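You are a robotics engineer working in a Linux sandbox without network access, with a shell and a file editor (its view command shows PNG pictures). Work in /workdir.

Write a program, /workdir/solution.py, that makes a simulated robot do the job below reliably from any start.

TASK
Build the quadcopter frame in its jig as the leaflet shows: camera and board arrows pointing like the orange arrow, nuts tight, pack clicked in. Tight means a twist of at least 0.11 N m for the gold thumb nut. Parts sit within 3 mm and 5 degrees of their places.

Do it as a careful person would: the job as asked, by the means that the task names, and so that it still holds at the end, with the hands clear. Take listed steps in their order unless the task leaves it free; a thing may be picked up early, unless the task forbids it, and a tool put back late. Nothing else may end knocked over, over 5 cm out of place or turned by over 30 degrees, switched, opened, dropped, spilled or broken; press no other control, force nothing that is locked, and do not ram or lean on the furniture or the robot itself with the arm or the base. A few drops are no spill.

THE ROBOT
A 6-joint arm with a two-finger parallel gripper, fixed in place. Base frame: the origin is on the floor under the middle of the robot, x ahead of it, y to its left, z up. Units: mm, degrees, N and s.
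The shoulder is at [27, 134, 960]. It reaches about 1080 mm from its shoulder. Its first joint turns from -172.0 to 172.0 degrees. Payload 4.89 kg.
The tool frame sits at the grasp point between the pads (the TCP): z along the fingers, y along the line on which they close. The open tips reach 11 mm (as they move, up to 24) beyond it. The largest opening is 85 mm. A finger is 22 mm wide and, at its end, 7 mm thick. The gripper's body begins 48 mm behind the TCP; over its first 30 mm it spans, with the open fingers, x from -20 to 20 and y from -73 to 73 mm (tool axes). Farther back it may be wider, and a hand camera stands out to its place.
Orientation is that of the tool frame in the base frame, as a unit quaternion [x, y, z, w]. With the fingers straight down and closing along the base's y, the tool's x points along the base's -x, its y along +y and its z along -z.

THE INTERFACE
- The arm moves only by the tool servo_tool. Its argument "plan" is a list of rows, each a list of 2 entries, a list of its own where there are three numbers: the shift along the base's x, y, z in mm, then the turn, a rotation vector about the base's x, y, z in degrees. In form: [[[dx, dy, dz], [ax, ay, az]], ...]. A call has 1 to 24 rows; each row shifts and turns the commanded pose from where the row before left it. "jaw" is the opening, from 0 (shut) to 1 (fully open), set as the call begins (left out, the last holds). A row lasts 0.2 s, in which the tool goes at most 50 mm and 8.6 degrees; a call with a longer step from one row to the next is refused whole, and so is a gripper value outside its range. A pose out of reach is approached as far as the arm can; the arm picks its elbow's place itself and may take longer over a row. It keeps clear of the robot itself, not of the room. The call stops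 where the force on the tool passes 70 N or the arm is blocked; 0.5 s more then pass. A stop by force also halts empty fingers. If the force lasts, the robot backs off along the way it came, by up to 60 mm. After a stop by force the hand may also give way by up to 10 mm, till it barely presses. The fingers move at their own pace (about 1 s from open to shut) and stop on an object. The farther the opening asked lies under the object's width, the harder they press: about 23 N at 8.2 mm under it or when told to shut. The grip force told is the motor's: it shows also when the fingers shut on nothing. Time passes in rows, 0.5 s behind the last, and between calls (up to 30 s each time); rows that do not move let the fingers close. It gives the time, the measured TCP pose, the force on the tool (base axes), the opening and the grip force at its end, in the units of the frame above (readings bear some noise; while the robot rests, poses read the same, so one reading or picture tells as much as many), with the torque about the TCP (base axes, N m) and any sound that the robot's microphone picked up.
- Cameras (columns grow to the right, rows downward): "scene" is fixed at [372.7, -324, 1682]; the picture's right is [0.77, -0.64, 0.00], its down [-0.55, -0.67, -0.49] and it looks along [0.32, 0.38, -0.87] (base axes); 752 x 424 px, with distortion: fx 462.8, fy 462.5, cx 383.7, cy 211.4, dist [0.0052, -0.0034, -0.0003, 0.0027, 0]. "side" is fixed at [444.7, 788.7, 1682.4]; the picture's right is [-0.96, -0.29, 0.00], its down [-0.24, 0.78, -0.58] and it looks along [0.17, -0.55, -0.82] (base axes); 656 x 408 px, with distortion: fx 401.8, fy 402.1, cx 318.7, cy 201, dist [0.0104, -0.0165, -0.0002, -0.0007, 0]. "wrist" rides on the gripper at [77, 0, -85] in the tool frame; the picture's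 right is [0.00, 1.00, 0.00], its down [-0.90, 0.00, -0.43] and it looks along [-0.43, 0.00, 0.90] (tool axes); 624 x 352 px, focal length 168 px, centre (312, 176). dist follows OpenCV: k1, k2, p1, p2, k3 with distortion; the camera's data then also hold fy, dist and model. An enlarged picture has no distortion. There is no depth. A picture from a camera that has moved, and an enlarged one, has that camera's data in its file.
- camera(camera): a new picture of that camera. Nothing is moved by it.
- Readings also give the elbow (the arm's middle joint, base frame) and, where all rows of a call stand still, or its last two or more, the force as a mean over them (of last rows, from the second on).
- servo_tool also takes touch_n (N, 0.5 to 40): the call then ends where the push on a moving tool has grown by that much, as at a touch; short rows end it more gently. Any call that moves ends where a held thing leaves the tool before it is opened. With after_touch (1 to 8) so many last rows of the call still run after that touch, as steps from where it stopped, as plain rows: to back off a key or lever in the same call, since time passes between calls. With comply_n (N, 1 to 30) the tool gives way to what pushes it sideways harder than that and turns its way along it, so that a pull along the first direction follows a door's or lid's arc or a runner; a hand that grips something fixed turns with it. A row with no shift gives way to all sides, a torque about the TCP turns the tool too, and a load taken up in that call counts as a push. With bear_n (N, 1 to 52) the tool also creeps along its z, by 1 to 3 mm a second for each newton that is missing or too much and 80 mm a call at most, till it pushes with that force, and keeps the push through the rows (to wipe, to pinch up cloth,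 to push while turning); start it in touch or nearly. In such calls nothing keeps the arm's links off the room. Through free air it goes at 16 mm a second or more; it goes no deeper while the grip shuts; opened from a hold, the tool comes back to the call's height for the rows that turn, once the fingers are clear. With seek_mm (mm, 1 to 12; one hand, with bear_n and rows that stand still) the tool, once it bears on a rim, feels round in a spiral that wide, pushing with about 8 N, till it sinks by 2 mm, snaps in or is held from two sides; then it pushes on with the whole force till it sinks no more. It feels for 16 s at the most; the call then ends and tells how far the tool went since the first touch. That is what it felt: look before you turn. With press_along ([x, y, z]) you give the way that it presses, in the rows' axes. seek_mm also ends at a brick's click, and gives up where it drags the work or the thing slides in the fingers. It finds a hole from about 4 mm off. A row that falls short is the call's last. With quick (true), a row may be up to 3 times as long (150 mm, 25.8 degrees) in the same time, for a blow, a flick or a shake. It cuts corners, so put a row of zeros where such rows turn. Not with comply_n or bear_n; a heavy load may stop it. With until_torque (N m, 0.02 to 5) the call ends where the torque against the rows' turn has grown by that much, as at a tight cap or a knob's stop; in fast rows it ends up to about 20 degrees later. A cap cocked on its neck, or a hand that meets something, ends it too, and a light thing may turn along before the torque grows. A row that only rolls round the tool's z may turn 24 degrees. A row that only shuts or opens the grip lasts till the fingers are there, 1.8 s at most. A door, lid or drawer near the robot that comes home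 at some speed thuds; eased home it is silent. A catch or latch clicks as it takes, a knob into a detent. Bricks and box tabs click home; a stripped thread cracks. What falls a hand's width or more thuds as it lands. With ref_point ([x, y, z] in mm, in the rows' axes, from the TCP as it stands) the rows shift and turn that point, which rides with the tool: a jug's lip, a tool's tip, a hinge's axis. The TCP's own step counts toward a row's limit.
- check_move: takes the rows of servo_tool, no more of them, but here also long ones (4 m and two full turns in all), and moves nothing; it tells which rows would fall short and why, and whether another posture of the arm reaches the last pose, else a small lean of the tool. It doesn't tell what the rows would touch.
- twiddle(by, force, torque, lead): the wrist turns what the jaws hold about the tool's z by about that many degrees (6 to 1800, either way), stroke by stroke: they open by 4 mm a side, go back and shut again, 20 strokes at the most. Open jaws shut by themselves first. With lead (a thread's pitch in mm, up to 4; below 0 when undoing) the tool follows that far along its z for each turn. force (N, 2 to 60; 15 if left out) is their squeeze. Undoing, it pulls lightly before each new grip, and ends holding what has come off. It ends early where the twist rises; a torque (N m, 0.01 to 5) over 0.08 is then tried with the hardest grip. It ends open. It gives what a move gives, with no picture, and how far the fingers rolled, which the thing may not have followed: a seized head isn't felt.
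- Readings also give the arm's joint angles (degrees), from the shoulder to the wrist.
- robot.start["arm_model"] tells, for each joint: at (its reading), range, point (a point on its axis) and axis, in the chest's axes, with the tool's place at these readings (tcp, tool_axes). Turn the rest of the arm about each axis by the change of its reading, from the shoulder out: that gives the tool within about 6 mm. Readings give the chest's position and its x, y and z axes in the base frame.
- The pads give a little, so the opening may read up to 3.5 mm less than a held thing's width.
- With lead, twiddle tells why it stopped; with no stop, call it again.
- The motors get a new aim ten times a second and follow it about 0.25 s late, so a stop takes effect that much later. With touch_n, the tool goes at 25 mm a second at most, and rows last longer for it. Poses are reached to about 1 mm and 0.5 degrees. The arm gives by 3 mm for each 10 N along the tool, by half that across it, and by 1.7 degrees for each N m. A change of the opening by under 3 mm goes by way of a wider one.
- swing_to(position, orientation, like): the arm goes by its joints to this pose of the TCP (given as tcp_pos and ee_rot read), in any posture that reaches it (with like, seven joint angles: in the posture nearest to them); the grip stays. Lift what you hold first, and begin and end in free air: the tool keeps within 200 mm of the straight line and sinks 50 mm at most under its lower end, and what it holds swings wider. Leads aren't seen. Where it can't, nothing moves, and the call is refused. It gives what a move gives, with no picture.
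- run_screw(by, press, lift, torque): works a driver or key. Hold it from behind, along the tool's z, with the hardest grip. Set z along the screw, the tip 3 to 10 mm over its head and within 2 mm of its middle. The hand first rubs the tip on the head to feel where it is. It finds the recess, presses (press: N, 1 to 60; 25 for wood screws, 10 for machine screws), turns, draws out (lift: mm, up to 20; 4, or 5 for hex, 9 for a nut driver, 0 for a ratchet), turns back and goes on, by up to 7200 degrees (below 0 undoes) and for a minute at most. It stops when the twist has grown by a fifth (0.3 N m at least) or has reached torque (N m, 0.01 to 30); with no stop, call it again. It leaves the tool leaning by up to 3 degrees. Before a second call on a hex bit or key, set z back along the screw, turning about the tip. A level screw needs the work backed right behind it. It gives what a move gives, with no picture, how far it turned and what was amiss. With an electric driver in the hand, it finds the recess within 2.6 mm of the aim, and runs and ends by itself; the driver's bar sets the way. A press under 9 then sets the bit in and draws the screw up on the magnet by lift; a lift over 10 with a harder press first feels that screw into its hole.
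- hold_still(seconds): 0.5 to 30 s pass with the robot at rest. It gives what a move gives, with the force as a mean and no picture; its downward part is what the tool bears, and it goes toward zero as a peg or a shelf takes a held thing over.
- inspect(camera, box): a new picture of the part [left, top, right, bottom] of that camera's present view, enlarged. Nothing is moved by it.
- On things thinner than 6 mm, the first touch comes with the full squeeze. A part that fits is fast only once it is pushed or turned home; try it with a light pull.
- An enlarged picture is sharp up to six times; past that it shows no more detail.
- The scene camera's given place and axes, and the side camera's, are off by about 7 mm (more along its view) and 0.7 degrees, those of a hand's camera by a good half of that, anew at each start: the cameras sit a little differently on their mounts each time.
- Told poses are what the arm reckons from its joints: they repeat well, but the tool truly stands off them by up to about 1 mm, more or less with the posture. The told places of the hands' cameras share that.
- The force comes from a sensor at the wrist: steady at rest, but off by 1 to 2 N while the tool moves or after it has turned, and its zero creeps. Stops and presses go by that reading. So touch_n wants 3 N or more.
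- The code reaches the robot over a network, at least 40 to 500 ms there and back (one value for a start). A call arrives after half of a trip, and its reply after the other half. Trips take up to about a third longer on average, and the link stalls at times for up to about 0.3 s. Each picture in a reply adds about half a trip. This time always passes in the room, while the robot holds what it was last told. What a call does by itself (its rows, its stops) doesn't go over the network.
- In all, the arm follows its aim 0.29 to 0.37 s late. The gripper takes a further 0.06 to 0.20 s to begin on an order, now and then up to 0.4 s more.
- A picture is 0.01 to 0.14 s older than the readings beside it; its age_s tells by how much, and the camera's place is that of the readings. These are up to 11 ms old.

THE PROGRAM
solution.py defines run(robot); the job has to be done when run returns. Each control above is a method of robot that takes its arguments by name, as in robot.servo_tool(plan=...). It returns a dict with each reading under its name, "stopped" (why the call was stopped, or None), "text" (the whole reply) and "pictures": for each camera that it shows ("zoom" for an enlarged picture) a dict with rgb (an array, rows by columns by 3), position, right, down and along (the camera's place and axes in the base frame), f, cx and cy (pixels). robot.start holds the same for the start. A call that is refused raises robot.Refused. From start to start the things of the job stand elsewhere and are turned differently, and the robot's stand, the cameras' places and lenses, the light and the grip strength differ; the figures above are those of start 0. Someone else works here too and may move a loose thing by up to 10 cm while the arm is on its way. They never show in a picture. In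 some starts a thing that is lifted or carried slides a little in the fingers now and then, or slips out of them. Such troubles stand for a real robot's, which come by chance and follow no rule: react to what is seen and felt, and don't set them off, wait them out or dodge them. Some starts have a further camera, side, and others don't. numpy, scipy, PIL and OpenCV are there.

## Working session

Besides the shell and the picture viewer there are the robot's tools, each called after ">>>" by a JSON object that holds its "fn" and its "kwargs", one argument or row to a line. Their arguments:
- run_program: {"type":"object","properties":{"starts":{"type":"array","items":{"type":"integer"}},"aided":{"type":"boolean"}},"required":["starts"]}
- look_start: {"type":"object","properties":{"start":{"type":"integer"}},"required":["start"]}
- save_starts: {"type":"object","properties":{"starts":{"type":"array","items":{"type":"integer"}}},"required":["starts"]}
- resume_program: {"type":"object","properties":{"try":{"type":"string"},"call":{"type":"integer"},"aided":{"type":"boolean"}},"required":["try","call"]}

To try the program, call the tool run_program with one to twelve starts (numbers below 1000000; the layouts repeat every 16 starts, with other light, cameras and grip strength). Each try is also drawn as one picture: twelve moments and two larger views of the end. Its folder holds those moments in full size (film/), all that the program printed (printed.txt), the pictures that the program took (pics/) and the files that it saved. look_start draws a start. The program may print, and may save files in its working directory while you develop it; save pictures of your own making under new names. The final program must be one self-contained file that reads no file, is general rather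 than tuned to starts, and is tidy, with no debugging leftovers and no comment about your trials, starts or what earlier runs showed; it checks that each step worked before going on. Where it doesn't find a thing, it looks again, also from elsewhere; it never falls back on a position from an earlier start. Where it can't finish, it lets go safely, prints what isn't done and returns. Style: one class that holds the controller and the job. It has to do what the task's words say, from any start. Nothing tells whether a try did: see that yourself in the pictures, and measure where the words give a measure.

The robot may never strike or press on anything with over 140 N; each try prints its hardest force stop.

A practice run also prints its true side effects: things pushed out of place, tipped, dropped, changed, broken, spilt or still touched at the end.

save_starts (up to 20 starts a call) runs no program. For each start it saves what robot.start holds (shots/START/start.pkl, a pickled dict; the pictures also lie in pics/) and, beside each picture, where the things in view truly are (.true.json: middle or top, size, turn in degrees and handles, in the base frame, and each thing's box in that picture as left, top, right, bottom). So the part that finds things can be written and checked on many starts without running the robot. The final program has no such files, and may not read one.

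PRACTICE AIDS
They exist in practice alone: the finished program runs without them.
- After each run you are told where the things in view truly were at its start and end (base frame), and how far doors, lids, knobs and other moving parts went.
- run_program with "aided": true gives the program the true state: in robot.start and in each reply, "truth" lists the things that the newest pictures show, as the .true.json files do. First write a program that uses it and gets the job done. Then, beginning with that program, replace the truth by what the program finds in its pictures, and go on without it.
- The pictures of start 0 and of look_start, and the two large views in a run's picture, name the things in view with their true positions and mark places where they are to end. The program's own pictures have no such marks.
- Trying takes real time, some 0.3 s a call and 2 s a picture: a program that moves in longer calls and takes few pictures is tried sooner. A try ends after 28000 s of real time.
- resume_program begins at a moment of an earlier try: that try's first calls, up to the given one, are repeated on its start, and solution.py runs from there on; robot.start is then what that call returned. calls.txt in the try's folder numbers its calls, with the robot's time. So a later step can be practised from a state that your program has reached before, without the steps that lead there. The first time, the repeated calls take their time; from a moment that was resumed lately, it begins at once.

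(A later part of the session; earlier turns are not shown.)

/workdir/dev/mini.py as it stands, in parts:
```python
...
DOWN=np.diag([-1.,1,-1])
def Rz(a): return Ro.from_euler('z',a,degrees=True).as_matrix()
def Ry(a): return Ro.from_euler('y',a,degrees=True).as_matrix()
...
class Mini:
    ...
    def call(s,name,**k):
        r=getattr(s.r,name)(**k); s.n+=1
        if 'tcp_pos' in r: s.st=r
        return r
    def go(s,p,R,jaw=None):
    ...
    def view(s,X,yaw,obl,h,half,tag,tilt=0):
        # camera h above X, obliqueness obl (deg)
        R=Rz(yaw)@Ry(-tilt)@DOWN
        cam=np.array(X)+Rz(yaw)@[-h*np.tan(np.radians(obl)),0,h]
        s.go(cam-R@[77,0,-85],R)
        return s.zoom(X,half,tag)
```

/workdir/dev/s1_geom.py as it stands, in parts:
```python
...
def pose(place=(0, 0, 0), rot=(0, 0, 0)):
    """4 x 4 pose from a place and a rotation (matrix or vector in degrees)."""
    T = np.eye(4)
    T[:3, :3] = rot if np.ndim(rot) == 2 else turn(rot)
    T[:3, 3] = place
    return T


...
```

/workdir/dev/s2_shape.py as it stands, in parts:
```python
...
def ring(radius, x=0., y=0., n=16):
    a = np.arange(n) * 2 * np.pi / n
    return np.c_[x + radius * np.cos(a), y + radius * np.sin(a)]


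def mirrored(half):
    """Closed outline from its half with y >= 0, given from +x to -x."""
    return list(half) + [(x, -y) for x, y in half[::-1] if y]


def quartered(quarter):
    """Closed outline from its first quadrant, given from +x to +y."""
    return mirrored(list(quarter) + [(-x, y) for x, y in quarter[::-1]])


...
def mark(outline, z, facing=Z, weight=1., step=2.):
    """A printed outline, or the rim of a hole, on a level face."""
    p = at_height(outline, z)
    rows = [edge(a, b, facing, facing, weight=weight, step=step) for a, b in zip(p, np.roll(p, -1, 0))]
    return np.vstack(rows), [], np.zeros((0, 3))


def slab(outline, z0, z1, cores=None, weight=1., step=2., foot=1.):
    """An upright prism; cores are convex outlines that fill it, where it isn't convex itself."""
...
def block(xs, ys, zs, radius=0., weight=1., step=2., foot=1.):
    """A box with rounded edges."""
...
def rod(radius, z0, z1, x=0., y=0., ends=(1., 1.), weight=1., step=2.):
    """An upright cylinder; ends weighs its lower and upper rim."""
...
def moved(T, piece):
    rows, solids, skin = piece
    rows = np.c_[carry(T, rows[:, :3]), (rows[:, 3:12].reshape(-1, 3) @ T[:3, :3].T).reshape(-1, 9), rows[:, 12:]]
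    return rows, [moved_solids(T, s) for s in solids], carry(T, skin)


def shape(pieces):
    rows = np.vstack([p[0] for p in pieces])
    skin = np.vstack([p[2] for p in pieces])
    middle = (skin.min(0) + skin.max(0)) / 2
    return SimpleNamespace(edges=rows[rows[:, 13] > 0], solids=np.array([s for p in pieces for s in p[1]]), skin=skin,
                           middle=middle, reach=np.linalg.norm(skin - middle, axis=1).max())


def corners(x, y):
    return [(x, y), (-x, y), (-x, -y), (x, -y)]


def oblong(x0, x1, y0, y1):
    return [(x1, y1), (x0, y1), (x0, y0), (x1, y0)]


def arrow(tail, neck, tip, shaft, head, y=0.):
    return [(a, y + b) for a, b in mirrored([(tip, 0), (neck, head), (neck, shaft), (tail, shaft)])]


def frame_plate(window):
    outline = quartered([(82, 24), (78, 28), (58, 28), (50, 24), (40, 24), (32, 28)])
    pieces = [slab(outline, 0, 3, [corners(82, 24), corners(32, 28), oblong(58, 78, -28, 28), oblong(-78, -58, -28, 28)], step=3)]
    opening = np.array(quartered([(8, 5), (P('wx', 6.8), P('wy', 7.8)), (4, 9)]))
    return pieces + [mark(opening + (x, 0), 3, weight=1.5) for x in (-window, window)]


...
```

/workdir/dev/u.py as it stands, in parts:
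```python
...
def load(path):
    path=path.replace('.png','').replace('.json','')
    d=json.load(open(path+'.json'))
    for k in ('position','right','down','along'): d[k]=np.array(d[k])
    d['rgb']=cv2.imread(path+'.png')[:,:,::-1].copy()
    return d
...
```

View /workdir/start0/pics/000_scene.png

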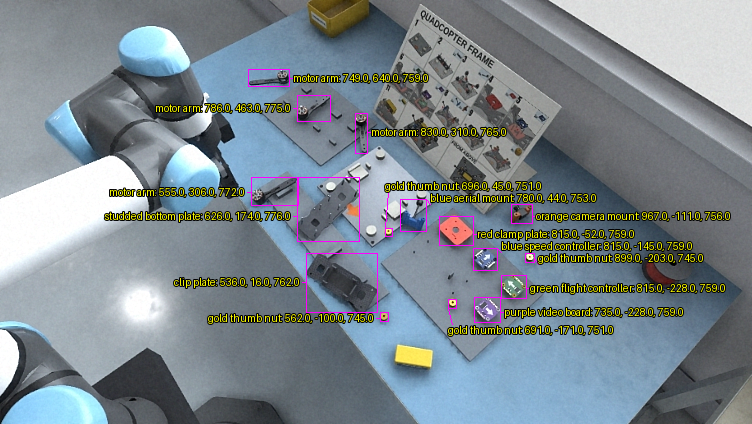

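```bash
cd /workdir; cat dev/joint.py dev/t2.py; ls runs; ls shots/0 shots/0/pics; cat shots/0/pics/000_scene.true.json | head -c 5000; cat solution.py
```

```text
exec(open('/workdir/dev/lib.py').read())
PAR.setdefault('wz',12);PAR.setdefault('wang',-60);PAR.setdefault('wkr',7.5);PAR.setdefault('wk1',63.5);PAR.setdefault('lang',70);PAR.setdefault('mwz1',28)
OBS=pickle.load(open('/workdir/dev/obs2.pkl','rb'))
RUN={r:U.loadrun(r) for r in set(o[0] for o in OBS)}
XS={'007':np.array([ 1.26,3.044,5.49,0.526,-0.503,0.565]),'011':np.load('/workdir/dev/x11.npy')}
if os.path.exists('/workdir/dev/xs.pkl'): XS.update(pickle.load(open('/workdir/dev/xs.pkl','rb')))
runs=sorted(RUN)
objs=[SimpleNamespace(run=r,tag=t,k=k,T=T,V=[vw(p) for p in RUN[r] if p['tag']==t]) for r,t,k,T in OBS]
if os.path.exists('/workdir/dev/objT.pkl'):
    old=pickle.load(open('/workdir/dev/objT.pkl','rb'))
    for o in objs: o.T=old.get((o.run,o.tag),o.T)
for o in objs:
    for v in o.V: v.e=np.zeros(6)
kinds=set(o.k for o in objs);uses={}
for k in kinds: USED.clear();BUILD[k]();uses[k]=list(USED);PAR.update(USED)
FIX={'bgz_','posth','studh','wx','wy','ashz','pz','nz0','nz1'}
names=sorted(set(n for k in kinds for n in uses[k])-FIX);P0=dict(PAR)
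for span in eval(sys.argv[1]):
    S={k:BUILD[k]() for k in kinds};D={}
    for k in kinds:
        for n in uses[k]:
            if n in FIX: continue
            for h in (.01,-.01):
                PAR[n]+=h;f=BUILD[k]();PAR[n]-=h
                if len(f.edges)==len(S[k].edges): D[k,n]=(f,h);break
    nv=sum(len(o.V) for o in objs);io=len(names)+6*len(runs);iv=io+6*len(objs);N=iv+6*nv
    blocks=[];c=0
    for j,o in enumerate(objs):
        for v in o.V:
            x=XS[o.run];v.camera=v.told@pose(x[:3],x[3:])@pose(v.e[:3],v.e[3:]);v.i=iv+6*c;c+=1
            m=measure(v,S[o.k],o.T,span)
            if m is None: continue
            g=m.J[:,:3];R=v.camera[:3,:3];Jc=np.c_[-g@R,-np.radians(np.cross(m.points-v.camera[:3,3],g))@R]
            eye=carry(inv(o.T),v.camera[:3,3]);p0=contour(S[o.k].edges[m.rows],eye)[0];ns=[n for n in uses[o.k] if (o.k,n) in D]
            Jp=np.array([(((contour(D[o.k,n][0].edges[m.rows],eye)[0]-p0)@o.T[:3,:3].T)*g).sum(1)/D[o.k,n][1] for n in ns]).T.clip(-3,3)
            idx=np.r_[[names.index(n) for n in ns],len(names)+6*runs.index(o.run)+np.arange(6),io+6*j+np.arange(6),v.i+np.arange(6)]
            blocks.append((m,np.c_[Jp,Jc,m.J,Jc],idx))
    sig=np.r_[[1.5]*len(names),[5,5,5,1,1,1]*len(runs),[20.]*(6*len(objs)),[.15,.15,.15,.02,.02,.02]*nv]
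    rest=np.r_[[P0[n]-PAR[n] for n in names],np.concatenate([-XS[r] for r in runs]),np.zeros(6*len(objs)),np.concatenate([-v.e for o in objs for v in o.V])]
    st=np.zeros(N)
    for blur in span*np.array([.5,.4,.3,.2]):
        H=np.diag(1/sig**2);b=rest/sig**2;sc=[]
        for m,J,idx in blocks:
            off,mer=matches(m,J@st[idx],blur);w=m.weight*mer/(blur**2+(.8*m.grain)**2)/6
            H[np.ix_(idx,idx)]+=J.T@(J*w[:,None]);b[idx]+=J.T@(w*off);sc.append(mer@m.weight/m.weight.sum())
        st=np.linalg.solve(H,b)
    for i,n in enumerate(names): PAR[n]+=st[i]
    for i,r in enumerate(runs): XS[r]=XS[r]+st[len(names)+6*i:][:6]
    for j,o in enumerate(objs):
        o.T=nudged(o.T,st[io+6*j:][:6],carry(o.T,S[o.k].middle))
        for v in o.V: v.e=v.e+st[v.i:v.i+6]
print(np.mean(sc),XS)
sd=np.sqrt(np.diag(np.linalg.inv(H)))
print(' '.join(f'{n}={PAR[n]:.2f}'+('?' if sd[i]>.25 else '') for i,n in enumerate(names)))
print('view noise',np.std([v.e for o in objs for v in o.V],0))
for o in objs: print(o.run,o.tag,carry(o.T,S[o.k].middle),o.T[2,3].round(2),round(angle(o.T[:3,2],Z),2),end=' | ')
json.dump(PAR,open('/workdir/dev/par.json','w'));pickle.dump(XS,open('/workdir/dev/xs.pkl','wb'));pickle.dump({(o.run,o.tag):o.T for o in objs},open('/workdir/dev/objT.pkl','wb'))
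tile([crop(o.V[i],S[o.k],o.T,1.3) for o in objs if (o.run,o.k) in (('011','camera'),('011','aerial')) for i in (0,1,2,3,4)],'/tmp/v.png')
exec(open('/workdir/dev/lib.py').read())
Q=U.loadrun('011')
S={k:b() for k,b in BUILD.items()}
def calib(V,T,form,x=np.zeros(6)):
    x=x.copy()
    for span in (8,6,4,2.5,1.5,1,.7,.7):
        ms=[]
        for v in V:
            v.camera=v.told@pose(x[:3],x[3:]); m=measure(v,form,T,span)
            if m is None: continue
            g=m.J[:,:3];R=v.camera[:3,:3]
            m.J=np.c_[m.J,-g@R,-np.radians(np.cross(m.points-v.camera[:3,3],g))@R]; ms.append(m)
        m=joined(ms);K=np.diag(1/np.r_[[30.]*6,[5.]*3,[1.]*3]**2)
        st,H=settle(m,m.J,span*np.array([.5,.5,.4,.33,.27,.22]),K,np.r_[np.zeros(6),-x])
        T=nudged(T,st[:6],carry(T,form.middle));x=x+st[6:]
    return x,T,np.sqrt(np.diag(np.linalg.inv(H)))
if __name__=='__main__':
  x,T,sd=calib([vw(p) for p in Q if p['tag']=='jig'],pose((745,100,746),(0,0,-90)),S['jig']);print(x,T[:3,3],turn_of(T),sd)
  np.save('/workdir/dev/x11.npy',x)
  Sc=1.25
  xs,ys=np.meshgrid(np.arange(-600,600,1/Sc),np.arange(340,-320,-1/Sc))
  W=carry(T,np.stack([xs,ys,0*xs],-1));out=np.zeros(xs.shape+(3,),np.uint8);best=np.full(xs.shape,1e9)
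  for p in Q:
    if p['tag']!='survey': continue
    v=vw(p,x);q=project(v,W);r=cv2.remap(v.rgb,(q-.5).astype(np.float32),None,cv2.INTER_CUBIC)
    d=np.linalg.norm(W-v.camera[:3,3],axis=-1);d[(q<1).any(-1)|(q>v.size-1).any(-1)]=2e9
    m=d<best;out[m]=r[m];best[m]=d[m]
  for a in range(-550,600,50): c=int((a+600)*Sc);out[::4,c]=(255,255,0);cv2.putText(out,str(a),(c+1,10),0,.35,(255,0,255),1)
  for a in range(-300,340,50): c=int((340-a)*Sc);out[c,::4]=(255,255,0);cv2.putText(out,str(a),(1,c-1),0,.35,(255,0,255),1)
  cv2.imwrite('/tmp/v.png',out[:,:,::-1])
  U.sheet([p['rgb'] for p in Q if p['tag']=='hand'],'/tmp/v2.png',scale=.8)
002_start1
003_start0
004_start0
005_start0
006_start0
007_start0
008_start4
009_start0
011_start12
shots/0:
pics
start.pkl

shots/0/pics:
000_scene.json
000_scene.png
000_scene.true.json
000_side.json
000_side.png
000_side.true.json
000_wrist.json
000_wrist.png
000_wrist.true.json
{"time_s": 0.0, "things": [{"name": "studded bottom plate", "centre": [626.0, 174.0, 776.0], "size": [164.0, 56.0, 46.0], "yaw": 11.0, "tilt": 16, "foot_top_z": [746.0, 806.0], "box": [297, 177, 359, 241]}, {"name": "motor arm", "centre": [786.0, 463.0, 775.0], "size": [116.0, 32.0, 39.0], "yaw": -171.0, "tilt": 0, "foot_top_z": [756.0, 795.0], "box": [297, 95, 330, 121]}, {"name": "motor arm", "centre": [749.0, 640.0, 759.0], "size": [116.0, 32.0, 39.0], "yaw": -31.0, "tilt": 0, "foot_top_z": [740.0, 779.0], "box": [248, 69, 289, 86]}, {"name": "motor arm", "centre": [555.0, 306.0, 772.0], "size": [116.0, 32.0, 39.0], "yaw": 167.0, "tilt": 13, "foot_top_z": [740.0, 804.0], "box": [251, 177, 298, 205]}, {"name": "motor arm", "centre": [830.0, 310.0, 765.0], "size": [116.0, 32.0, 39.0], "yaw": 57.0, "tilt": 0, "foot_top_z": [746.0, 785.0], "box": [355, 113, 367, 153]},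 {"name": "red clamp plate", "centre": [815.0, -52.0, 759.0], "size": [64.0, 54.0, 3.0], "yaw": -90.0, "tilt": 0, "foot_top_z": [758.0, 761.0], "box": [439, 216, 473, 245]}, {"name": "blue speed controller", "centre": [815.0, -145.0, 759.0], "size": [40.0, 40.0, 8.0], "yaw": 0.0, "tilt": 0, "foot_top_z": [755.0, 763.0], "box": [473, 248, 497, 270]}, {"name": "green flight controller", "centre": [815.0, -228.0, 759.0], "size": [40.0, 40.0, 8.0], "yaw": 90.0, "tilt": 0, "foot_top_z": [755.0, 763.0], "box": [501, 275, 526, 298]}, {"name": "purple video board", "centre": [735.0, -228.0, 759.0], "size": [40.0, 40.0, 8.0], "yaw": -90.0, "tilt": 0, "foot_top_z": [755.0, 763.0], "box": [474, 297, 500, 322]}, {"name": "orange camera mount", "centre": [967.0, -111.0, 756.0], "size": [31.0, 51.0, 33.0], "yaw": 82.0, "tilt": 0, "foot_top_z": [740.0, 773.0], "box": [511, 204, 532, 223]}, {"name": "blue aerial mount", "centre": [780.0, 44.0, 753.0], "size": [66.0, 51.0, 50.0], "yaw": -146.0, "tilt": 31, "foot_top_z": [712.0, 795.0], "box": [400, 199, 426, 231]}, {"name": "clip plate", "centre": [536.0, 16.0, 762.0], "size": [164.0, 56.0, 14.0], "yaw": -75.0, "tilt": 18, "foot_top_z": [740.0, 784.0], "box": [306, 253, 377, 312]}, {"name": "gold thumb nut", "centre": [691.0, -171.0, 751.0], "size": [16.0, 16.0, 11.0], "yaw": 156.0, "tilt": 0, "foot_top_z": [746.0, 757.0], "box": [448, 299, 456, 308]}, {"name": "gold thumb nut", "centre": [696.0, 45.0, 751.0], "size": [16.0, 16.0, 11.0], "yaw": -105.0, "tilt": 0, "foot_top_z": [746.0, 757.0], "box": [385, 228, 392, 236]}, {"name": "gold thumb nut", "centre": [562.0, -100.0, 745.0], "size": [16.0, 16.0, 11.0], "yaw": -161.0, "tilt": 0, "foot_top_z": [740.0, 751.0], "box": [380, 312, 388, 321]}, {"name": "gold thumb nut", "centre": [899.0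, -203.0, 745.0], "size": [16.0, 16.0, 11.0], "yaw": -71.0, "tilt": 0, "foot_top_z": [740.0, 751.0], "box": [525, 253, 534, 262]}]}import sys; sys.path.insert(0,'/workdir/dev')
from mini import *
def run(robot):
    m=Mini(robot); t0=time.time()
    J=np.array([745,100,746.])
    for xr,ys in ((-170,(-375,-125,125,375)),(0,(450,225,0,-225,-450)),(170,(-375,-125,125,375))):
        for yr in ys:
            obl=max(0,np.degrees(np.arctan((xr+40)/310)))
            m.view(J+[xr,yr,0],0,obl,310,141,'survey',tilt=max(0,obl-10))
    for yaw,obl,tilt in [(0,20,0),(120,20,0),(-120,20,0),(0,35,25),(90,35,25),(-90,0,-20)]:
        m.view(J+[0,0,5],yaw,obl,200,100,'jig',tilt=tilt)
    X=[536,-185,757]
    for yaw,obl in [(79,0),(79,58),(-11,58),(-101,58),(169,50),(30,35)]:
        m.view(X,yaw,obl,130 if obl<55 else 90,26,'cam',tilt=max(0,obl-25))
    X=[650,-295,757]
    for yaw,obl in [(56,0),(56,58),(-34,58),(-124,58),(146,45),(10,35)]:
        m.view(X,yaw,obl,130 if obl<55 else 95,34,'aerial',tilt=max(0,obl-25))
    X=[547,76,762]
    for yaw,obl in [(-13,0),(-13,55),(77,50),(-103,50)]:
        m.view(X,yaw,obl,130 if obl<55 else 105,48,'clip',tilt=max(0,obl-25))
    X=[548,380,757]
    for yaw,obl in [(56,0),(56,55),(-34,50),(-124,55)]:
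        m.view(X,yaw,obl,130 if obl<55 else 100,36,'arm',tilt=max(0,obl-25))
    m.go([600,-420,860],DOWN)
    for jaw in (1,.75,.5,.25,0.1):
        m.call('servo_tool',plan=[[[0,0,0],[0,0,0]]]*8,jaw=jaw); print(m.st['gripper_width'])
        m.zoom(np.array(m.st['tcp_pos'])+[0,0,0],35,'jaw')
    for jaw in (1,.3):
        m.go([560,-380,860],Rz(0)@DOWN,jaw=jaw)
        m.call('camera',camera='wrist')
        for yaw in (20,110):
            m.go([560,-380,860],Rz(yaw)@DOWN,jaw=jaw)
            p=robot.start['pictures']['scene'];v=np.array([560,-380,940])-p['position'];z=v@p['along'];u=p['cx']+p['f']*(v@p['right'])/z;w=p['cy']+p['f']*(v@p['down'])/z
            w=max(w,60)
            m.call('inspect',camera='scene',box=[float(u-105),float(w-60),float(u+105),float(w+60)])
            m.log.append(dict(tag='hand',tcp=m.st['tcp_pos'],q=m.st['ee_rot'],w=m.st['gripper_width']))
    json.dump(m.log,open('log.json','w'))
```

```bash
cd /workdir/dev; python - <<'E'
import json
p=json.load(open('par.json'));p.update(lang=90,lz=16.3,bz0=3.2,bz1=4.8,bgz=7.6,bhz=8);json.dump(p,open('par.json','w'))
E
sed -i "s/FIX={'bgz_'/FIX={'bz0','bz1','bgz_'/" joint.py; time python joint.py "(2,1.2,.8,.6)"
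```

```text
0.7179809643738072 {'007': array([ 1.49,  3.63,  3.65,  0.47, -0.56,  0.55]), '011': array([-2.53,  1.34,  2.81, -0.24, -0.52,  0.53])}
abx=5.02 aby=9.72 abz0=4.21 abz1=21.39 ah=4.86 ahole=1.82 ahubr=5.50 ahubz=24.46 ahx=33.93 amh=22.48 amr=14.32 amx=110.14 apad=15.97 ashr=2.45 atx0=67.76 atx1=79.40 aty=3.47 atz=6.69 ax0=9.60 ax1=16.58 ax2=43.80? ax3=81.60? ax4=98.09? ay1=6.95 ay2=7.93 ay3=5.94 ay4=10.32 ba0=-2.82 ba1=5.88 ba2=16.19 ba3=2.63 ba4=7.11 bchip=1.27 bgr=3.80 bgz=7.62 bhole=1.77 bhz=8.19 bw=19.99 bwin=46.09 cbr=1.27? cbx0=-8.97 cbx1=8.90 cby=9.75 cbz0=6.95? cbz1=25.32? cex0=36.49 cex1=39.49 cey=11.94 cez=13.98 chole=2.56 clx0=22.12 clx1=34.02 cly0=17.53 cly1=20.34 clz=11.06 cpx=70.18 cpy=21.07 cwin=56.20 ja0=-27.18? ja1=-0.02? ja2=26.89? ja3=6.74? ja4=18.87? jay=-74.15? jaz=-0.20? jbr=1.24? jbx0=49.97 jbx1=81.78 jby=18.12 jbz=9.43? jex0=82.91 jex1=89.98 jey=18.01 jez=14.40? jgx0=62.14 jgx1=77.87? jgy0=28.71 jgy1=34.95 jgz=14.79? jp=77.91 jpr=11.93 jpz=12.29 jr=1.81? jsr=4.06 jsx=100.16 jsy=92.19 jsz=0.12? jx=107.78? jy=99.85? lang=88.92? ll0=16.03 ll1=21.67 lr0=5.38 lr1=6.87 lz=16.77 mhole=2.37 mr=5.12 mwr=1.80? mwx=5.02 mwy0=9.81 mwy1=17.30 mwz0=3.52? mwz1=29.10 my=21.03 nhole=2.16 nr=7.99 padx=31.15 pady=15.14 padz=3.10 postr=1.86 postx=70.17 posty=21.07 rcx=29.65 rcy=24.63 rhole=1.88 rmid=7.98 rx=32.06 ry=27.02 studr=1.30 wang=-59.82 wk0=54.76 wk1=63.53 wkr=7.80 wr=2.06 wz=10.53
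view noise [0.08 0.09 0.05 0.01 0.01 0.  ]
007 jig [744.59 149.77 751.77] 747.36 0.07 | 007 bottom [625.32 173.67 775.84] 754.45 15.96 | 007 arm [749.37 639.73 760.4 ] 740.91 0.21 | 007 arm2 [785.95 462.69 776.62] 757.2 0.1 | 007 clip [535.41  16.17 762.6 ] 755.96 18.1 | 007 red [814.43 -52.32 760.53] 759.03 0.37 | 007 blue [ 814.37 -145.08  759.57] 755.76 0.18 | 007 green [ 814.33 -228.24  759.49] 755.68 0.09 | 007 purple [ 734.34 -228.02  759.6 ] 755.79 0.17 | 007 nut [560.98 -99.94 746.46] 740.98 3.8 | 007 aerial [778.21  43.03 753.8 ] 746.03 31.03 | 011 cam [ 535.24 -184.54  756.33] 739.81 0.15 | 011 aerial [ 647.22 -293.34  752.08] 749.32 38.17 | 011 clip [546.51  76.19 765.1 ] 758.11 0.04 | 011 arm [547.67 380.26 759.97] 740.59 0.12 | 011 jig [744.32 100.28 751.14] 746.73 0.08 | 
real	0m7.934s
user	0m7.822s
sys	0m0.593s
```

View /tmp/v.png

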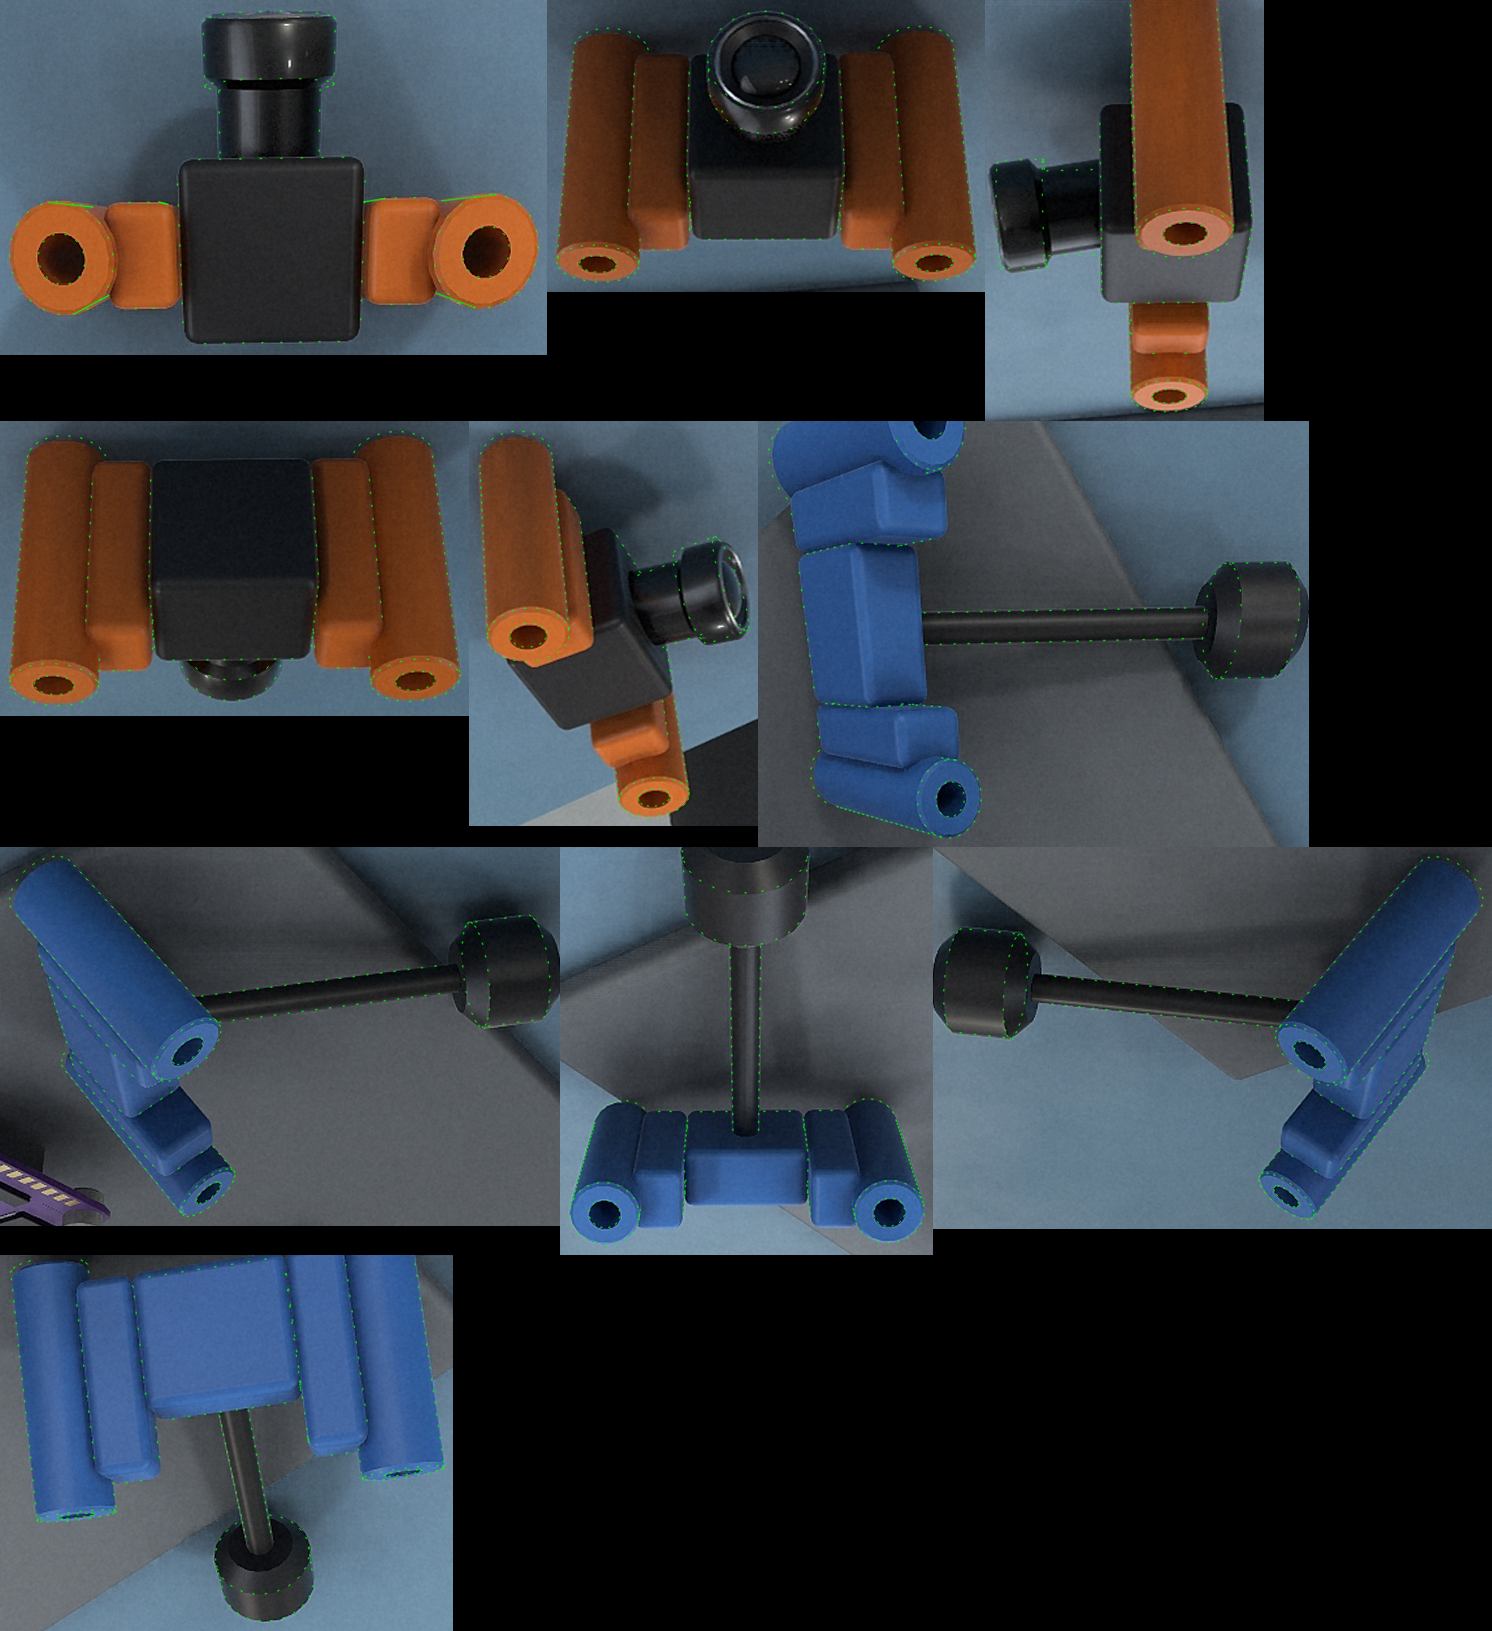

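```bash
cd /workdir/dev; cp s2_shape.py old_s2_shape_params.txt; python - <<'E'
s=open('s2_shape.py').read()
i=s.index('def frame_plate')
s=s[:i]+'''POSTS, STUDS = corners(70, 21), corners(15.25, 15.25)


def frame_plate(window):
    outline = quartered([(82, 24), (78, 28), (58, 28), (50, 24), (40, 24), (32, 28)])
    cores = [corners(82, 24), corners(32, 28), oblong(58, 78, -28, 28), oblong(-78, -58, -28, 28)]
    opening = np.array(quartered([(8, 5), (6.8, 7.8), (4, 9)]))
    return [slab(outline, 0, 3, cores, step=3)] + [mark(opening + (x, 0), 3, weight=1.5) for x in (-window, window)]


def bottom_plate():
    return shape(frame_plate(46)
                 + [rod(1.85, 3, 45, x, y, (0, 0), .7) for x, y in POSTS]
                 + [rod(1.3, 3, 35, x, y, (0, 0), .5) for x, y in STUDS]
                 + [rod(1.5, 3, 7, x, y, (0, 0), .3) for x, y in corners(24, 24)])


def clip_plate():
    return shape(frame_plate(56)
                 + [mark(ring(2.55, x, y, 12), 3, weight=2.5) for x, y in POSTS]
                 + [mark(corners(31, 15), 3.1, weight=.7, step=3)]
                 + [block((s * 22, s * 34), (t * 17.5, t * 20.3), (3, 11), .8, .4, 3) for s, t in corners(1, 1)]
                 + [block((s * 36.4, s * 39.4), (-12, 12), (3, 14), .8, .4, 3) for s in (-1, 1)])


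def motor_arm():
    """Its origin is where the frame's middle comes to lie, its x runs out to the motor."""
    pad = [tuple(p) for p in ring(16, 110)[:6]]
    bar, neck = [(81.6, 5.95), (44, 7.93), (16.7, 6.95), (9.7, 0)], [(98, 10.3)]
    cores = [mirrored(bar), mirrored(neck + bar[:1]), ring(16, 110, 0, 8)]
    return shape([slab(mirrored(pad + neck + bar), 0, 5, cores),
                  mark(ring(1.8, 21.57, 0, 12), 5, weight=3), mark(ring(1.8, 34, 0, 12), 5, weight=3),
                  block((67.7, 79.4), (-3.5, 3.5), (5, 6.8), 0, .6, foot=0),
                  rod(14.3, 5, 22.5, 110, 0, (.3, 1.5)), rod(5.5, 22.5, 24.5, 110, 0, (0, .5), .5),
                  rod(2.45, 25, 39, 110, 0, (0, 1), .7)])


def clamp_plate():
    pieces = [slab(quartered([(32, 19), (29.66, 24.66), (24, 27)]), 0, 3, [quartered([(32, 19), (24, 27)])])]
    for z, facing in ((0, -Z), (3, Z)):
        pieces += [mark(ring(1.9, x, y, 12), z, facing, 2.5) for x, y in STUDS] + [mark(ring(8, n=24), z, facing)]
    return shape(pieces)


def board(*chips):
    pieces = [slab(quartered([(20, 16), (18.83, 18.83), (16, 20)]), 3.2, 4.8, [quartered([(20, 16), (16, 20)])]),
              mark(arrow(-2.8, 5.9, 16.1, 2.6, 7.1), 4.8, weight=2.5, step=1.5)]
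    for x, y in STUDS:
        pieces += [rod(3.8, 0, 7.6, x, y, (.3, .6), .8), mark(ring(1.77, x, y, 12), 8, weight=1.5)]
    return shape(pieces + [block(xs, ys, (4.8, 6.1), 0, .5, foot=.5) for xs, ys in chips])


def mount_frame():
    pieces = []
    for s in (-1, 1):
        pieces += [rod(5.1, .5, 32.9, 0, s * 21, (.6, 2), step=1.5),
                   block((-5, 5), (s * 9.8, s * 17.3), (3.6, 29.1), 1.7, .6),
                   mark(ring(2.37, 0, s * 21, 12), 33, weight=3), mark(ring(2.37, 0, s * 21, 12), 0, -Z, 3)]
    return pieces


def camera_mount():
    lens = pose((0, 0, 16.6), (0, 90, 0))
    return shape(mount_frame() + [block((-9, 9), (-9.75, 9.75), (7, 25.5), 1.2),
                                  moved(lens, rod(5.4, 9, 16, ends=(0, 0))),
                                  moved(lens, rod(6.9, 16, 21.7, ends=(.5, .5)))])


def aerial_mount():
    whip = pose((0, 0, 10.5), (0, -60, 0))
    return shape(mount_frame() + [block((-5, 5), (-9.7, 9.7), (4.2, 21.4), 1.2, .7),
                                  moved(whip, rod(2.05, 5, 52, ends=(0, 0))),
                                  moved(whip, rod(7.8, 54.8, 63.5, ends=(.5, .5))),
                                  moved(whip, rod(5.3, 52, 66, ends=(.3, .3), weight=.3))])


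def thumb_nut():
    return shape([rod(8, .5, 10.5, step=1.2), mark(ring(2.15, n=12), 11, weight=2), mark(ring(2.15, n=12), 0, -Z, 2)])


def pack():
    label = oblong(-30, 30, 4, 26)
    return shape([block((-36, 36), (-17, 17), (0, 30), 2.5)]
                 + [moved(pose(rot=(90, 0, 0)), mark(label, s * 17.1, s * Z, .7)) for s in (-1, 1)])


def jig():
    """Its origin lies on the middle of its plate, its x runs along the orange arrow."""
    pieces = [block((-107.8, 107.8), (-99.8, 99.8), (-6, 0), 1.8, .4, 5, 0),
              mark(arrow(-27, 0, 27, 6.8, 18.9, -74), 0, weight=1.5, step=3)]
    pieces += [mark(ring(4.05, x, y, 12), .3, weight=1.5) for x, y in corners(100, 92)]
    pieces += [rod(11.95, 0, 12.4, x, y, (.3, 1.5), step=3) for x, y in corners(77.78, 77.78)]
    pieces += [block((s * 62, s * 78), (t * 28.7, t * 35), (0, 14.8), 1.2, .7, 3, .3) for s, t in corners(1, 1)]
    for s in (-1, 1):
        pieces += [block((s * 50, s * 81.8), (-18, 18), (0, 9.7), 1.2, .7, 3, .3),
                   block((s * 82.8, s * 89.9), (-18, 18), (0, 14.8), 1.2, .7, 3, .3)]
    return shape(pieces)


def all_shapes():
    return {"jig": jig(), "bottom": bottom_plate(), "arm": motor_arm(), "clamp": clamp_plate(),
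            "blue": board(((-15.5, -8.5), (-6, 6))),
            "green": board(((-16, -6), (-5, 5)), ((-2, 2), (10, 14))),
            "purple": board(((-15.5, -6.5), (-8, 8)), ((-2.5, 6.5), (-14, -10))),
            "camera": camera_mount(), "aerial": aerial_mount(), "clip": clip_plate(), "nut": thumb_nut(), "pack": pack()}

'''
open('s2_shape.py','w').write(s)
E
cat > /workdir/solution.py <<'E'
import sys,re,glob; sys.path.insert(0,'/workdir/dev')
from mini import *
def run(robot):
    m=Mini(robot); t0=time.time()
    S=int(re.search(r'start(\d+)',os.getcwd()).group(1))%16
    th=[t for f in glob.glob(f'/workdir/shots/{S}/pics/*.true.json') for t in json.load(open(f))['things'] if t['name'].startswith('red')][0]
    a=th['yaw']+90; R=Rz(a)
    J=np.array(th['centre'])-R@[70,-202,0]; J[2]=746
    p=np.array(m.st['tcp_pos']); m.go([p[0],p[1],max(p[2],1060)],DOWN)
    for y in (250,-100):
        m.go([560,y,1150],Ry(-15)@DOWN)
        m.call('inspect',camera='wrist',box=[182,60,442,206.7]); m.log.append(dict(tag='over'))
    for xr,ys in ((-170,(-375,-125,125,375)),(0,(450,225,0,-225,-450)),(170,(-375,-125,125,375))):
        for yr in ys:
            obl=max(0,np.degrees(np.arctan((xr+40)/310)))
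            m.view(J+R@[xr,yr,0],a,obl,310,141,'survey',tilt=max(0,obl-10))
    m.view(J+[0,0,5],0,0,310,140,'jig0')
    for yaw,obl,tilt in [(0,20,0),(120,20,0),(0,35,25),(90,35,25),(-90,0,-20),(-120,20,0)]:
        m.view(J+[0,0,5],yaw,obl,200,100,'jig',tilt=tilt)
    print(m.st['time_s'],time.time()-t0)
E
```

```text
(no output)
```

>>> {"fn": "run_program", "kwargs": {
  "starts": [16,17,18,19]
}}

```text
start 16: the program ran to its end; ended at 74 s after 46 calls; force stops 0; side effects: none; picture: runs/012_start16/film.png
truly, at the start (base frame, mm): studded bottom plate middle [626.0, 174.0, 776.0], turned 11.0 degrees; motor arm middle [786.0, 463.0, 775.0], turned -171.0 degrees; motor arm middle [749.0, 640.0, 759.0], turned -31.0 degrees; motor arm middle [555.0, 306.0, 772.0], turned 167.0 degrees; motor arm middle [830.0, 310.0, 765.0], turned 57.0 degrees; red clamp plate middle [815.0, -52.0, 759.0], turned -90.0 degrees; blue speed controller middle [815.0, -145.0, 759.0], turned 0.0 degrees; green flight controller middle [815.0, -228.0, 759.0], turned 90.0 degrees; purple video board middle [735.0, -228.0, 759.0], turned -90.0 degrees; orange camera mount middle [967.0, -111.0, 756.0], turned 82.0 degrees; blue aerial mount middle [780.0, 44.0, 753.0], turned -146.0 degrees; clip plate middle [536.0, 16.0, 762.0], turned -75.0 degrees; gold thumb nut middle [691.0, -171.0, 751.0], turned 156.0 degrees; gold thumb nut middle [696.0, 45.0, 751.0], turned -105.0 degrees; gold thumb nut middle [562.0, -100.0, 745.0], turned -161.0 degrees; gold thumb nut middle [899.0, -203.0, 745.0], turned -71.0 degrees
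truly, at the end (base frame, mm): studded bottom plate middle [626.0, 174.0, 776.0], turned 11.0 degrees; motor arm middle [786.0, 463.0, 775.0], turned -171.0 degrees; motor arm middle [749.0, 640.0, 759.0], turned -31.0 degrees; motor arm middle [555.0, 306.0, 772.0], turned 167.0 degrees; motor arm middle [830.0, 310.0, 765.0], turned 57.0 degrees; red clamp plate middle [815.0, -52.0, 759.0], turned -90.0 degrees; blue speed controller middle [815.0, -145.0, 759.0], turned 0.0 degrees; green flight controller middle [815.0, -228.0, 759.0], turned 90.0 degrees; purple video board middle [735.0, -228.0, 759.0], turned -90.0 degrees; orange camera mount middle [967.0, -111.0, 756.0], turned 82.0 degrees; blue aerial mount middle [780.0, 44.0, 753.0], turned -146.0 degrees; clip plate middle [536.0, 16.0, 762.0], turned -75.0 degrees; gold thumb nut middle [691.0, -171.0, 751.0], turned 156.0 degrees; gold thumb nut middle [696.0, 45.0, 751.0], turned -105.0 degrees; gold thumb nut middle [562.0, -100.0, 745.0], turned -161.0 degrees; yellow clip-in pack middle [552.0, -203.0, 755.0], turned -49.0 degrees
73.3 88.9454288482666

start 17: the program ran to its end; ended at 65 s after 46 calls; force stops 0; side effects: none; picture: runs/012_start17/film.png
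truly, at the start (base frame, mm): studded bottom plate middle [718.0, 249.0, 779.0], turned -164.0 degrees; motor arm middle [561.0, 172.0, 768.0], turned -50.0 degrees; motor arm middle [745.0, 466.0, 759.0], turned 18.0 degrees; motor arm middle [711.0, 3.0, 765.0], turned -59.0 degrees; motor arm middle [873.0, 319.0, 763.0], turned 121.0 degrees; red clamp plate middle [815.0, -202.0, 759.0], turned -90.0 degrees; blue speed controller middle [815.0, -295.0, 759.0], turned 0.0 degrees; green flight controller middle [815.0, -378.0, 759.0], turned 90.0 degrees; purple video board middle [735.0, -378.0, 759.0], turned -90.0 degrees; orange camera mount middle [662.0, -125.0, 756.0], turned -97.0 degrees; blue aerial mount middle [947.0, -265.0, 749.0], turned 154.0 degrees; clip plate middle [560.0, -168.0, 765.0], turned -97.0 degrees; gold thumb nut middle [860.0, -102.0, 745.0], turned 37.0 degrees; gold thumb nut middle [637.0, -305.0, 751.0], turned -46.0 degrees; gold thumb nut middle [869.0, -23.0, 745.0], turned 65.0 degrees; gold thumb nut middle [557.0, -370.0, 745.0], turned -83.0 degrees
truly, at the end (base frame, mm): studded bottom plate middle [718.0, 249.0, 779.0], turned -164.0 degrees; motor arm middle [561.0, 172.0, 768.0], turned -50.0 degrees; motor arm middle [745.0, 466.0, 759.0], turned 18.0 degrees; motor arm middle [711.0, 3.0, 765.0], turned -59.0 degrees; motor arm middle [873.0, 319.0, 763.0], turned 121.0 degrees; red clamp plate middle [815.0, -202.0, 759.0], turned -90.0 degrees; blue speed controller middle [815.0, -295.0, 759.0], turned 0.0 degrees; green flight controller middle [815.0, -378.0, 759.0], turned 90.0 degrees; purple video board middle [735.0, -378.0, 759.0], turned -90.0 degrees; orange camera mount middle [662.0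, -125.0, 756.0], turned -97.0 degrees; blue aerial mount middle [947.0, -265.0, 749.0], turned 154.0 degrees; clip plate middle [560.0, -168.0, 765.0], turned -97.0 degrees; gold thumb nut middle [860.0, -102.0, 745.0], turned 37.0 degrees; gold thumb nut middle [637.0, -305.0, 751.0], turned -46.0 degrees; gold thumb nut middle [869.0, -23.0, 745.0], turned 65.0 degrees; gold thumb nut middle [557.0, -370.0, 745.0], turned -83.0 degrees
64.6 81.05784726142883

start 18: the program ran to its end; ended at 67 s after 46 calls; force stops 0; side effects: none; picture: runs/012_start18/film.png
truly, at the start (base frame, mm): studded bottom plate middle [567.0, 252.0, 767.0], turned -94.0 degrees; motor arm middle [709.0, 452.0, 779.0], turned -23.0 degrees; motor arm middle [858.0, 349.0, 765.0], turned 146.0 degrees; motor arm middle [787.0, 45.0, 765.0], turned 75.0 degrees; motor arm middle [780.0, 194.0, 772.0], turned -73.0 degrees; red clamp plate middle [815.0, -152.0, 759.0], turned -90.0 degrees; blue speed controller middle [815.0, -245.0, 759.0], turned 0.0 degrees; green flight controller middle [815.0, -328.0, 759.0], turned 90.0 degrees; purple video board middle [735.0, -328.0, 759.0], turned -90.0 degrees; orange camera mount middle [686.0, -229.0, 762.0], turned 165.0 degrees; blue aerial mount middle [908.0, -276.0, 749.0], turned -37.0 degrees; clip plate middle [578.0, -167.0, 764.0], turned -96.0 degrees; gold thumb nut middle [736.0, -424.0, 745.0], turned 95.0 degrees; gold thumb nut middle [525.0, -410.0, 745.0], turned 43.0 degrees; gold thumb nut middle [709.0, 56.0, 751.0], turned -55.0 degrees; gold thumb nut middle [721.0, -76.0, 745.0], turned -138.0 degrees
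truly, at the end (base frame, mm): studded bottom plate middle [567.0, 252.0, 767.0], turned -94.0 degrees; motor arm middle [709.0, 452.0, 779.0], turned -23.0 degrees; motor arm middle [858.0, 349.0, 765.0], turned 146.0 degrees; motor arm middle [787.0, 45.0, 765.0], turned 75.0 degrees; motor arm middle [780.0, 194.0, 772.0], turned -73.0 degrees; red clamp plate middle [815.0, -152.0, 759.0], turned -90.0 degrees; blue speed controller middle [815.0, -245.0, 759.0], turned 0.0 degrees; green flight controller middle [815.0, -328.0, 759.0], turned 90.0 degrees; purple video board middle [735.0, -328.0, 759.0], turned -90.0 degrees; orange camera mount middle [686.0, -229.0, 762.0], turned 165.0 degrees; blue aerial mount middle [908.0, -276.0, 749.0], turned -37.0 degrees; clip plate middle [578.0, -167.0, 764.0], turned -96.0 degrees; gold thumb nut middle [736.0, -424.0, 745.0], turned 95.0 degrees; gold thumb nut middle [525.0, -410.0, 745.0], turned 43.0 degrees; gold thumb nut middle [709.0, 56.0, 751.0], turned -55.0 degrees; gold thumb nut middle [721.0, -76.0, 745.0], turned -138.0 degrees
67.1 82.71125936508179

start 19: the program ran to its end; ended at 64 s after 46 calls; force stops 0; side effects: none; picture: runs/012_start19/film.png
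truly, at the start (base frame, mm): studded bottom plate middle [592.0, 218.0, 781.0], turned -105.0 degrees; motor arm middle [870.0, 588.0, 759.0], turned -157.0 degrees; motor arm middle [755.0, 250.0, 751.0], turned -176.0 degrees; motor arm middle [774.0, 518.0, 765.0], turned -2.0 degrees; motor arm middle [786.0, 101.0, 769.0], turned -118.0 degrees; red clamp plate middle [865.0, -102.0, 759.0], turned -90.0 degrees; blue speed controller middle [865.0, -195.0, 759.0], turned 0.0 degrees; green flight controller middle [865.0, -278.0, 759.0], turned 90.0 degrees; purple video board middle [785.0, -278.0, 759.0], turned -90.0 degrees; orange camera mount middle [903.0, 85.0, 756.0], turned -162.0 degrees; blue aerial mount middle [1044.0, -310.0, 749.0], turned -124.0 degrees; clip plate middle [633.0, -24.0, 760.0], turned 90.0 degrees; gold thumb nut middle [764.0, 200.0, 751.0], turned -82.0 degrees; gold thumb nut middle [965.0, -231.0, 745.0], turned -131.0 degrees; gold thumb nut middle [819.0, 6.0, 751.0], turned -109.0 degrees; gold thumb nut middle [729.0, -384.0, 745.0], turned 94.0 degrees
truly, at the end (base frame, mm): studded bottom plate middle [592.0, 218.0, 781.0], turned -105.0 degrees; motor arm middle [870.0, 588.0, 759.0], turned -157.0 degrees; motor arm middle [755.0, 250.0, 751.0], turned -176.0 degrees; motor arm middle [774.0, 518.0, 765.0], turned -2.0 degrees; motor arm middle [786.0, 101.0, 769.0], turned -118.0 degrees; red clamp plate middle [865.0, -102.0, 759.0], turned -90.0 degrees; blue speed controller middle [865.0, -195.0, 759.0], turned 0.0 degrees; green flight controller middle [865.0, -278.0, 759.0], turned 90.0 degrees; purple video board middle [785.0, -278.0, 759.0], turned -90.0 degrees; orange camera mount middle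 [903.0, 85.0, 756.0], turned -162.0 degrees; blue aerial mount middle [1044.0, -310.0, 749.0], turned -124.0 degrees; clip plate middle [633.0, -24.0, 760.0], turned 90.0 degrees; gold thumb nut middle [764.0, 200.0, 751.0], turned -82.0 degrees; gold thumb nut middle [965.0, -231.0, 745.0], turned -131.0 degrees; gold thumb nut middle [819.0, 6.0, 751.0], turned -109.0 degrees; gold thumb nut middle [729.0, -384.0, 745.0], turned 94.0 degrees
63.6 78.82131743431091
```

```bash
ls /workdir/runs
```

```text
002_start1
003_start0
004_start0
005_start0
006_start0
007_start0
008_start4
009_start0
011_start12
012_start16
012_start17
012_start18
012_start19
```

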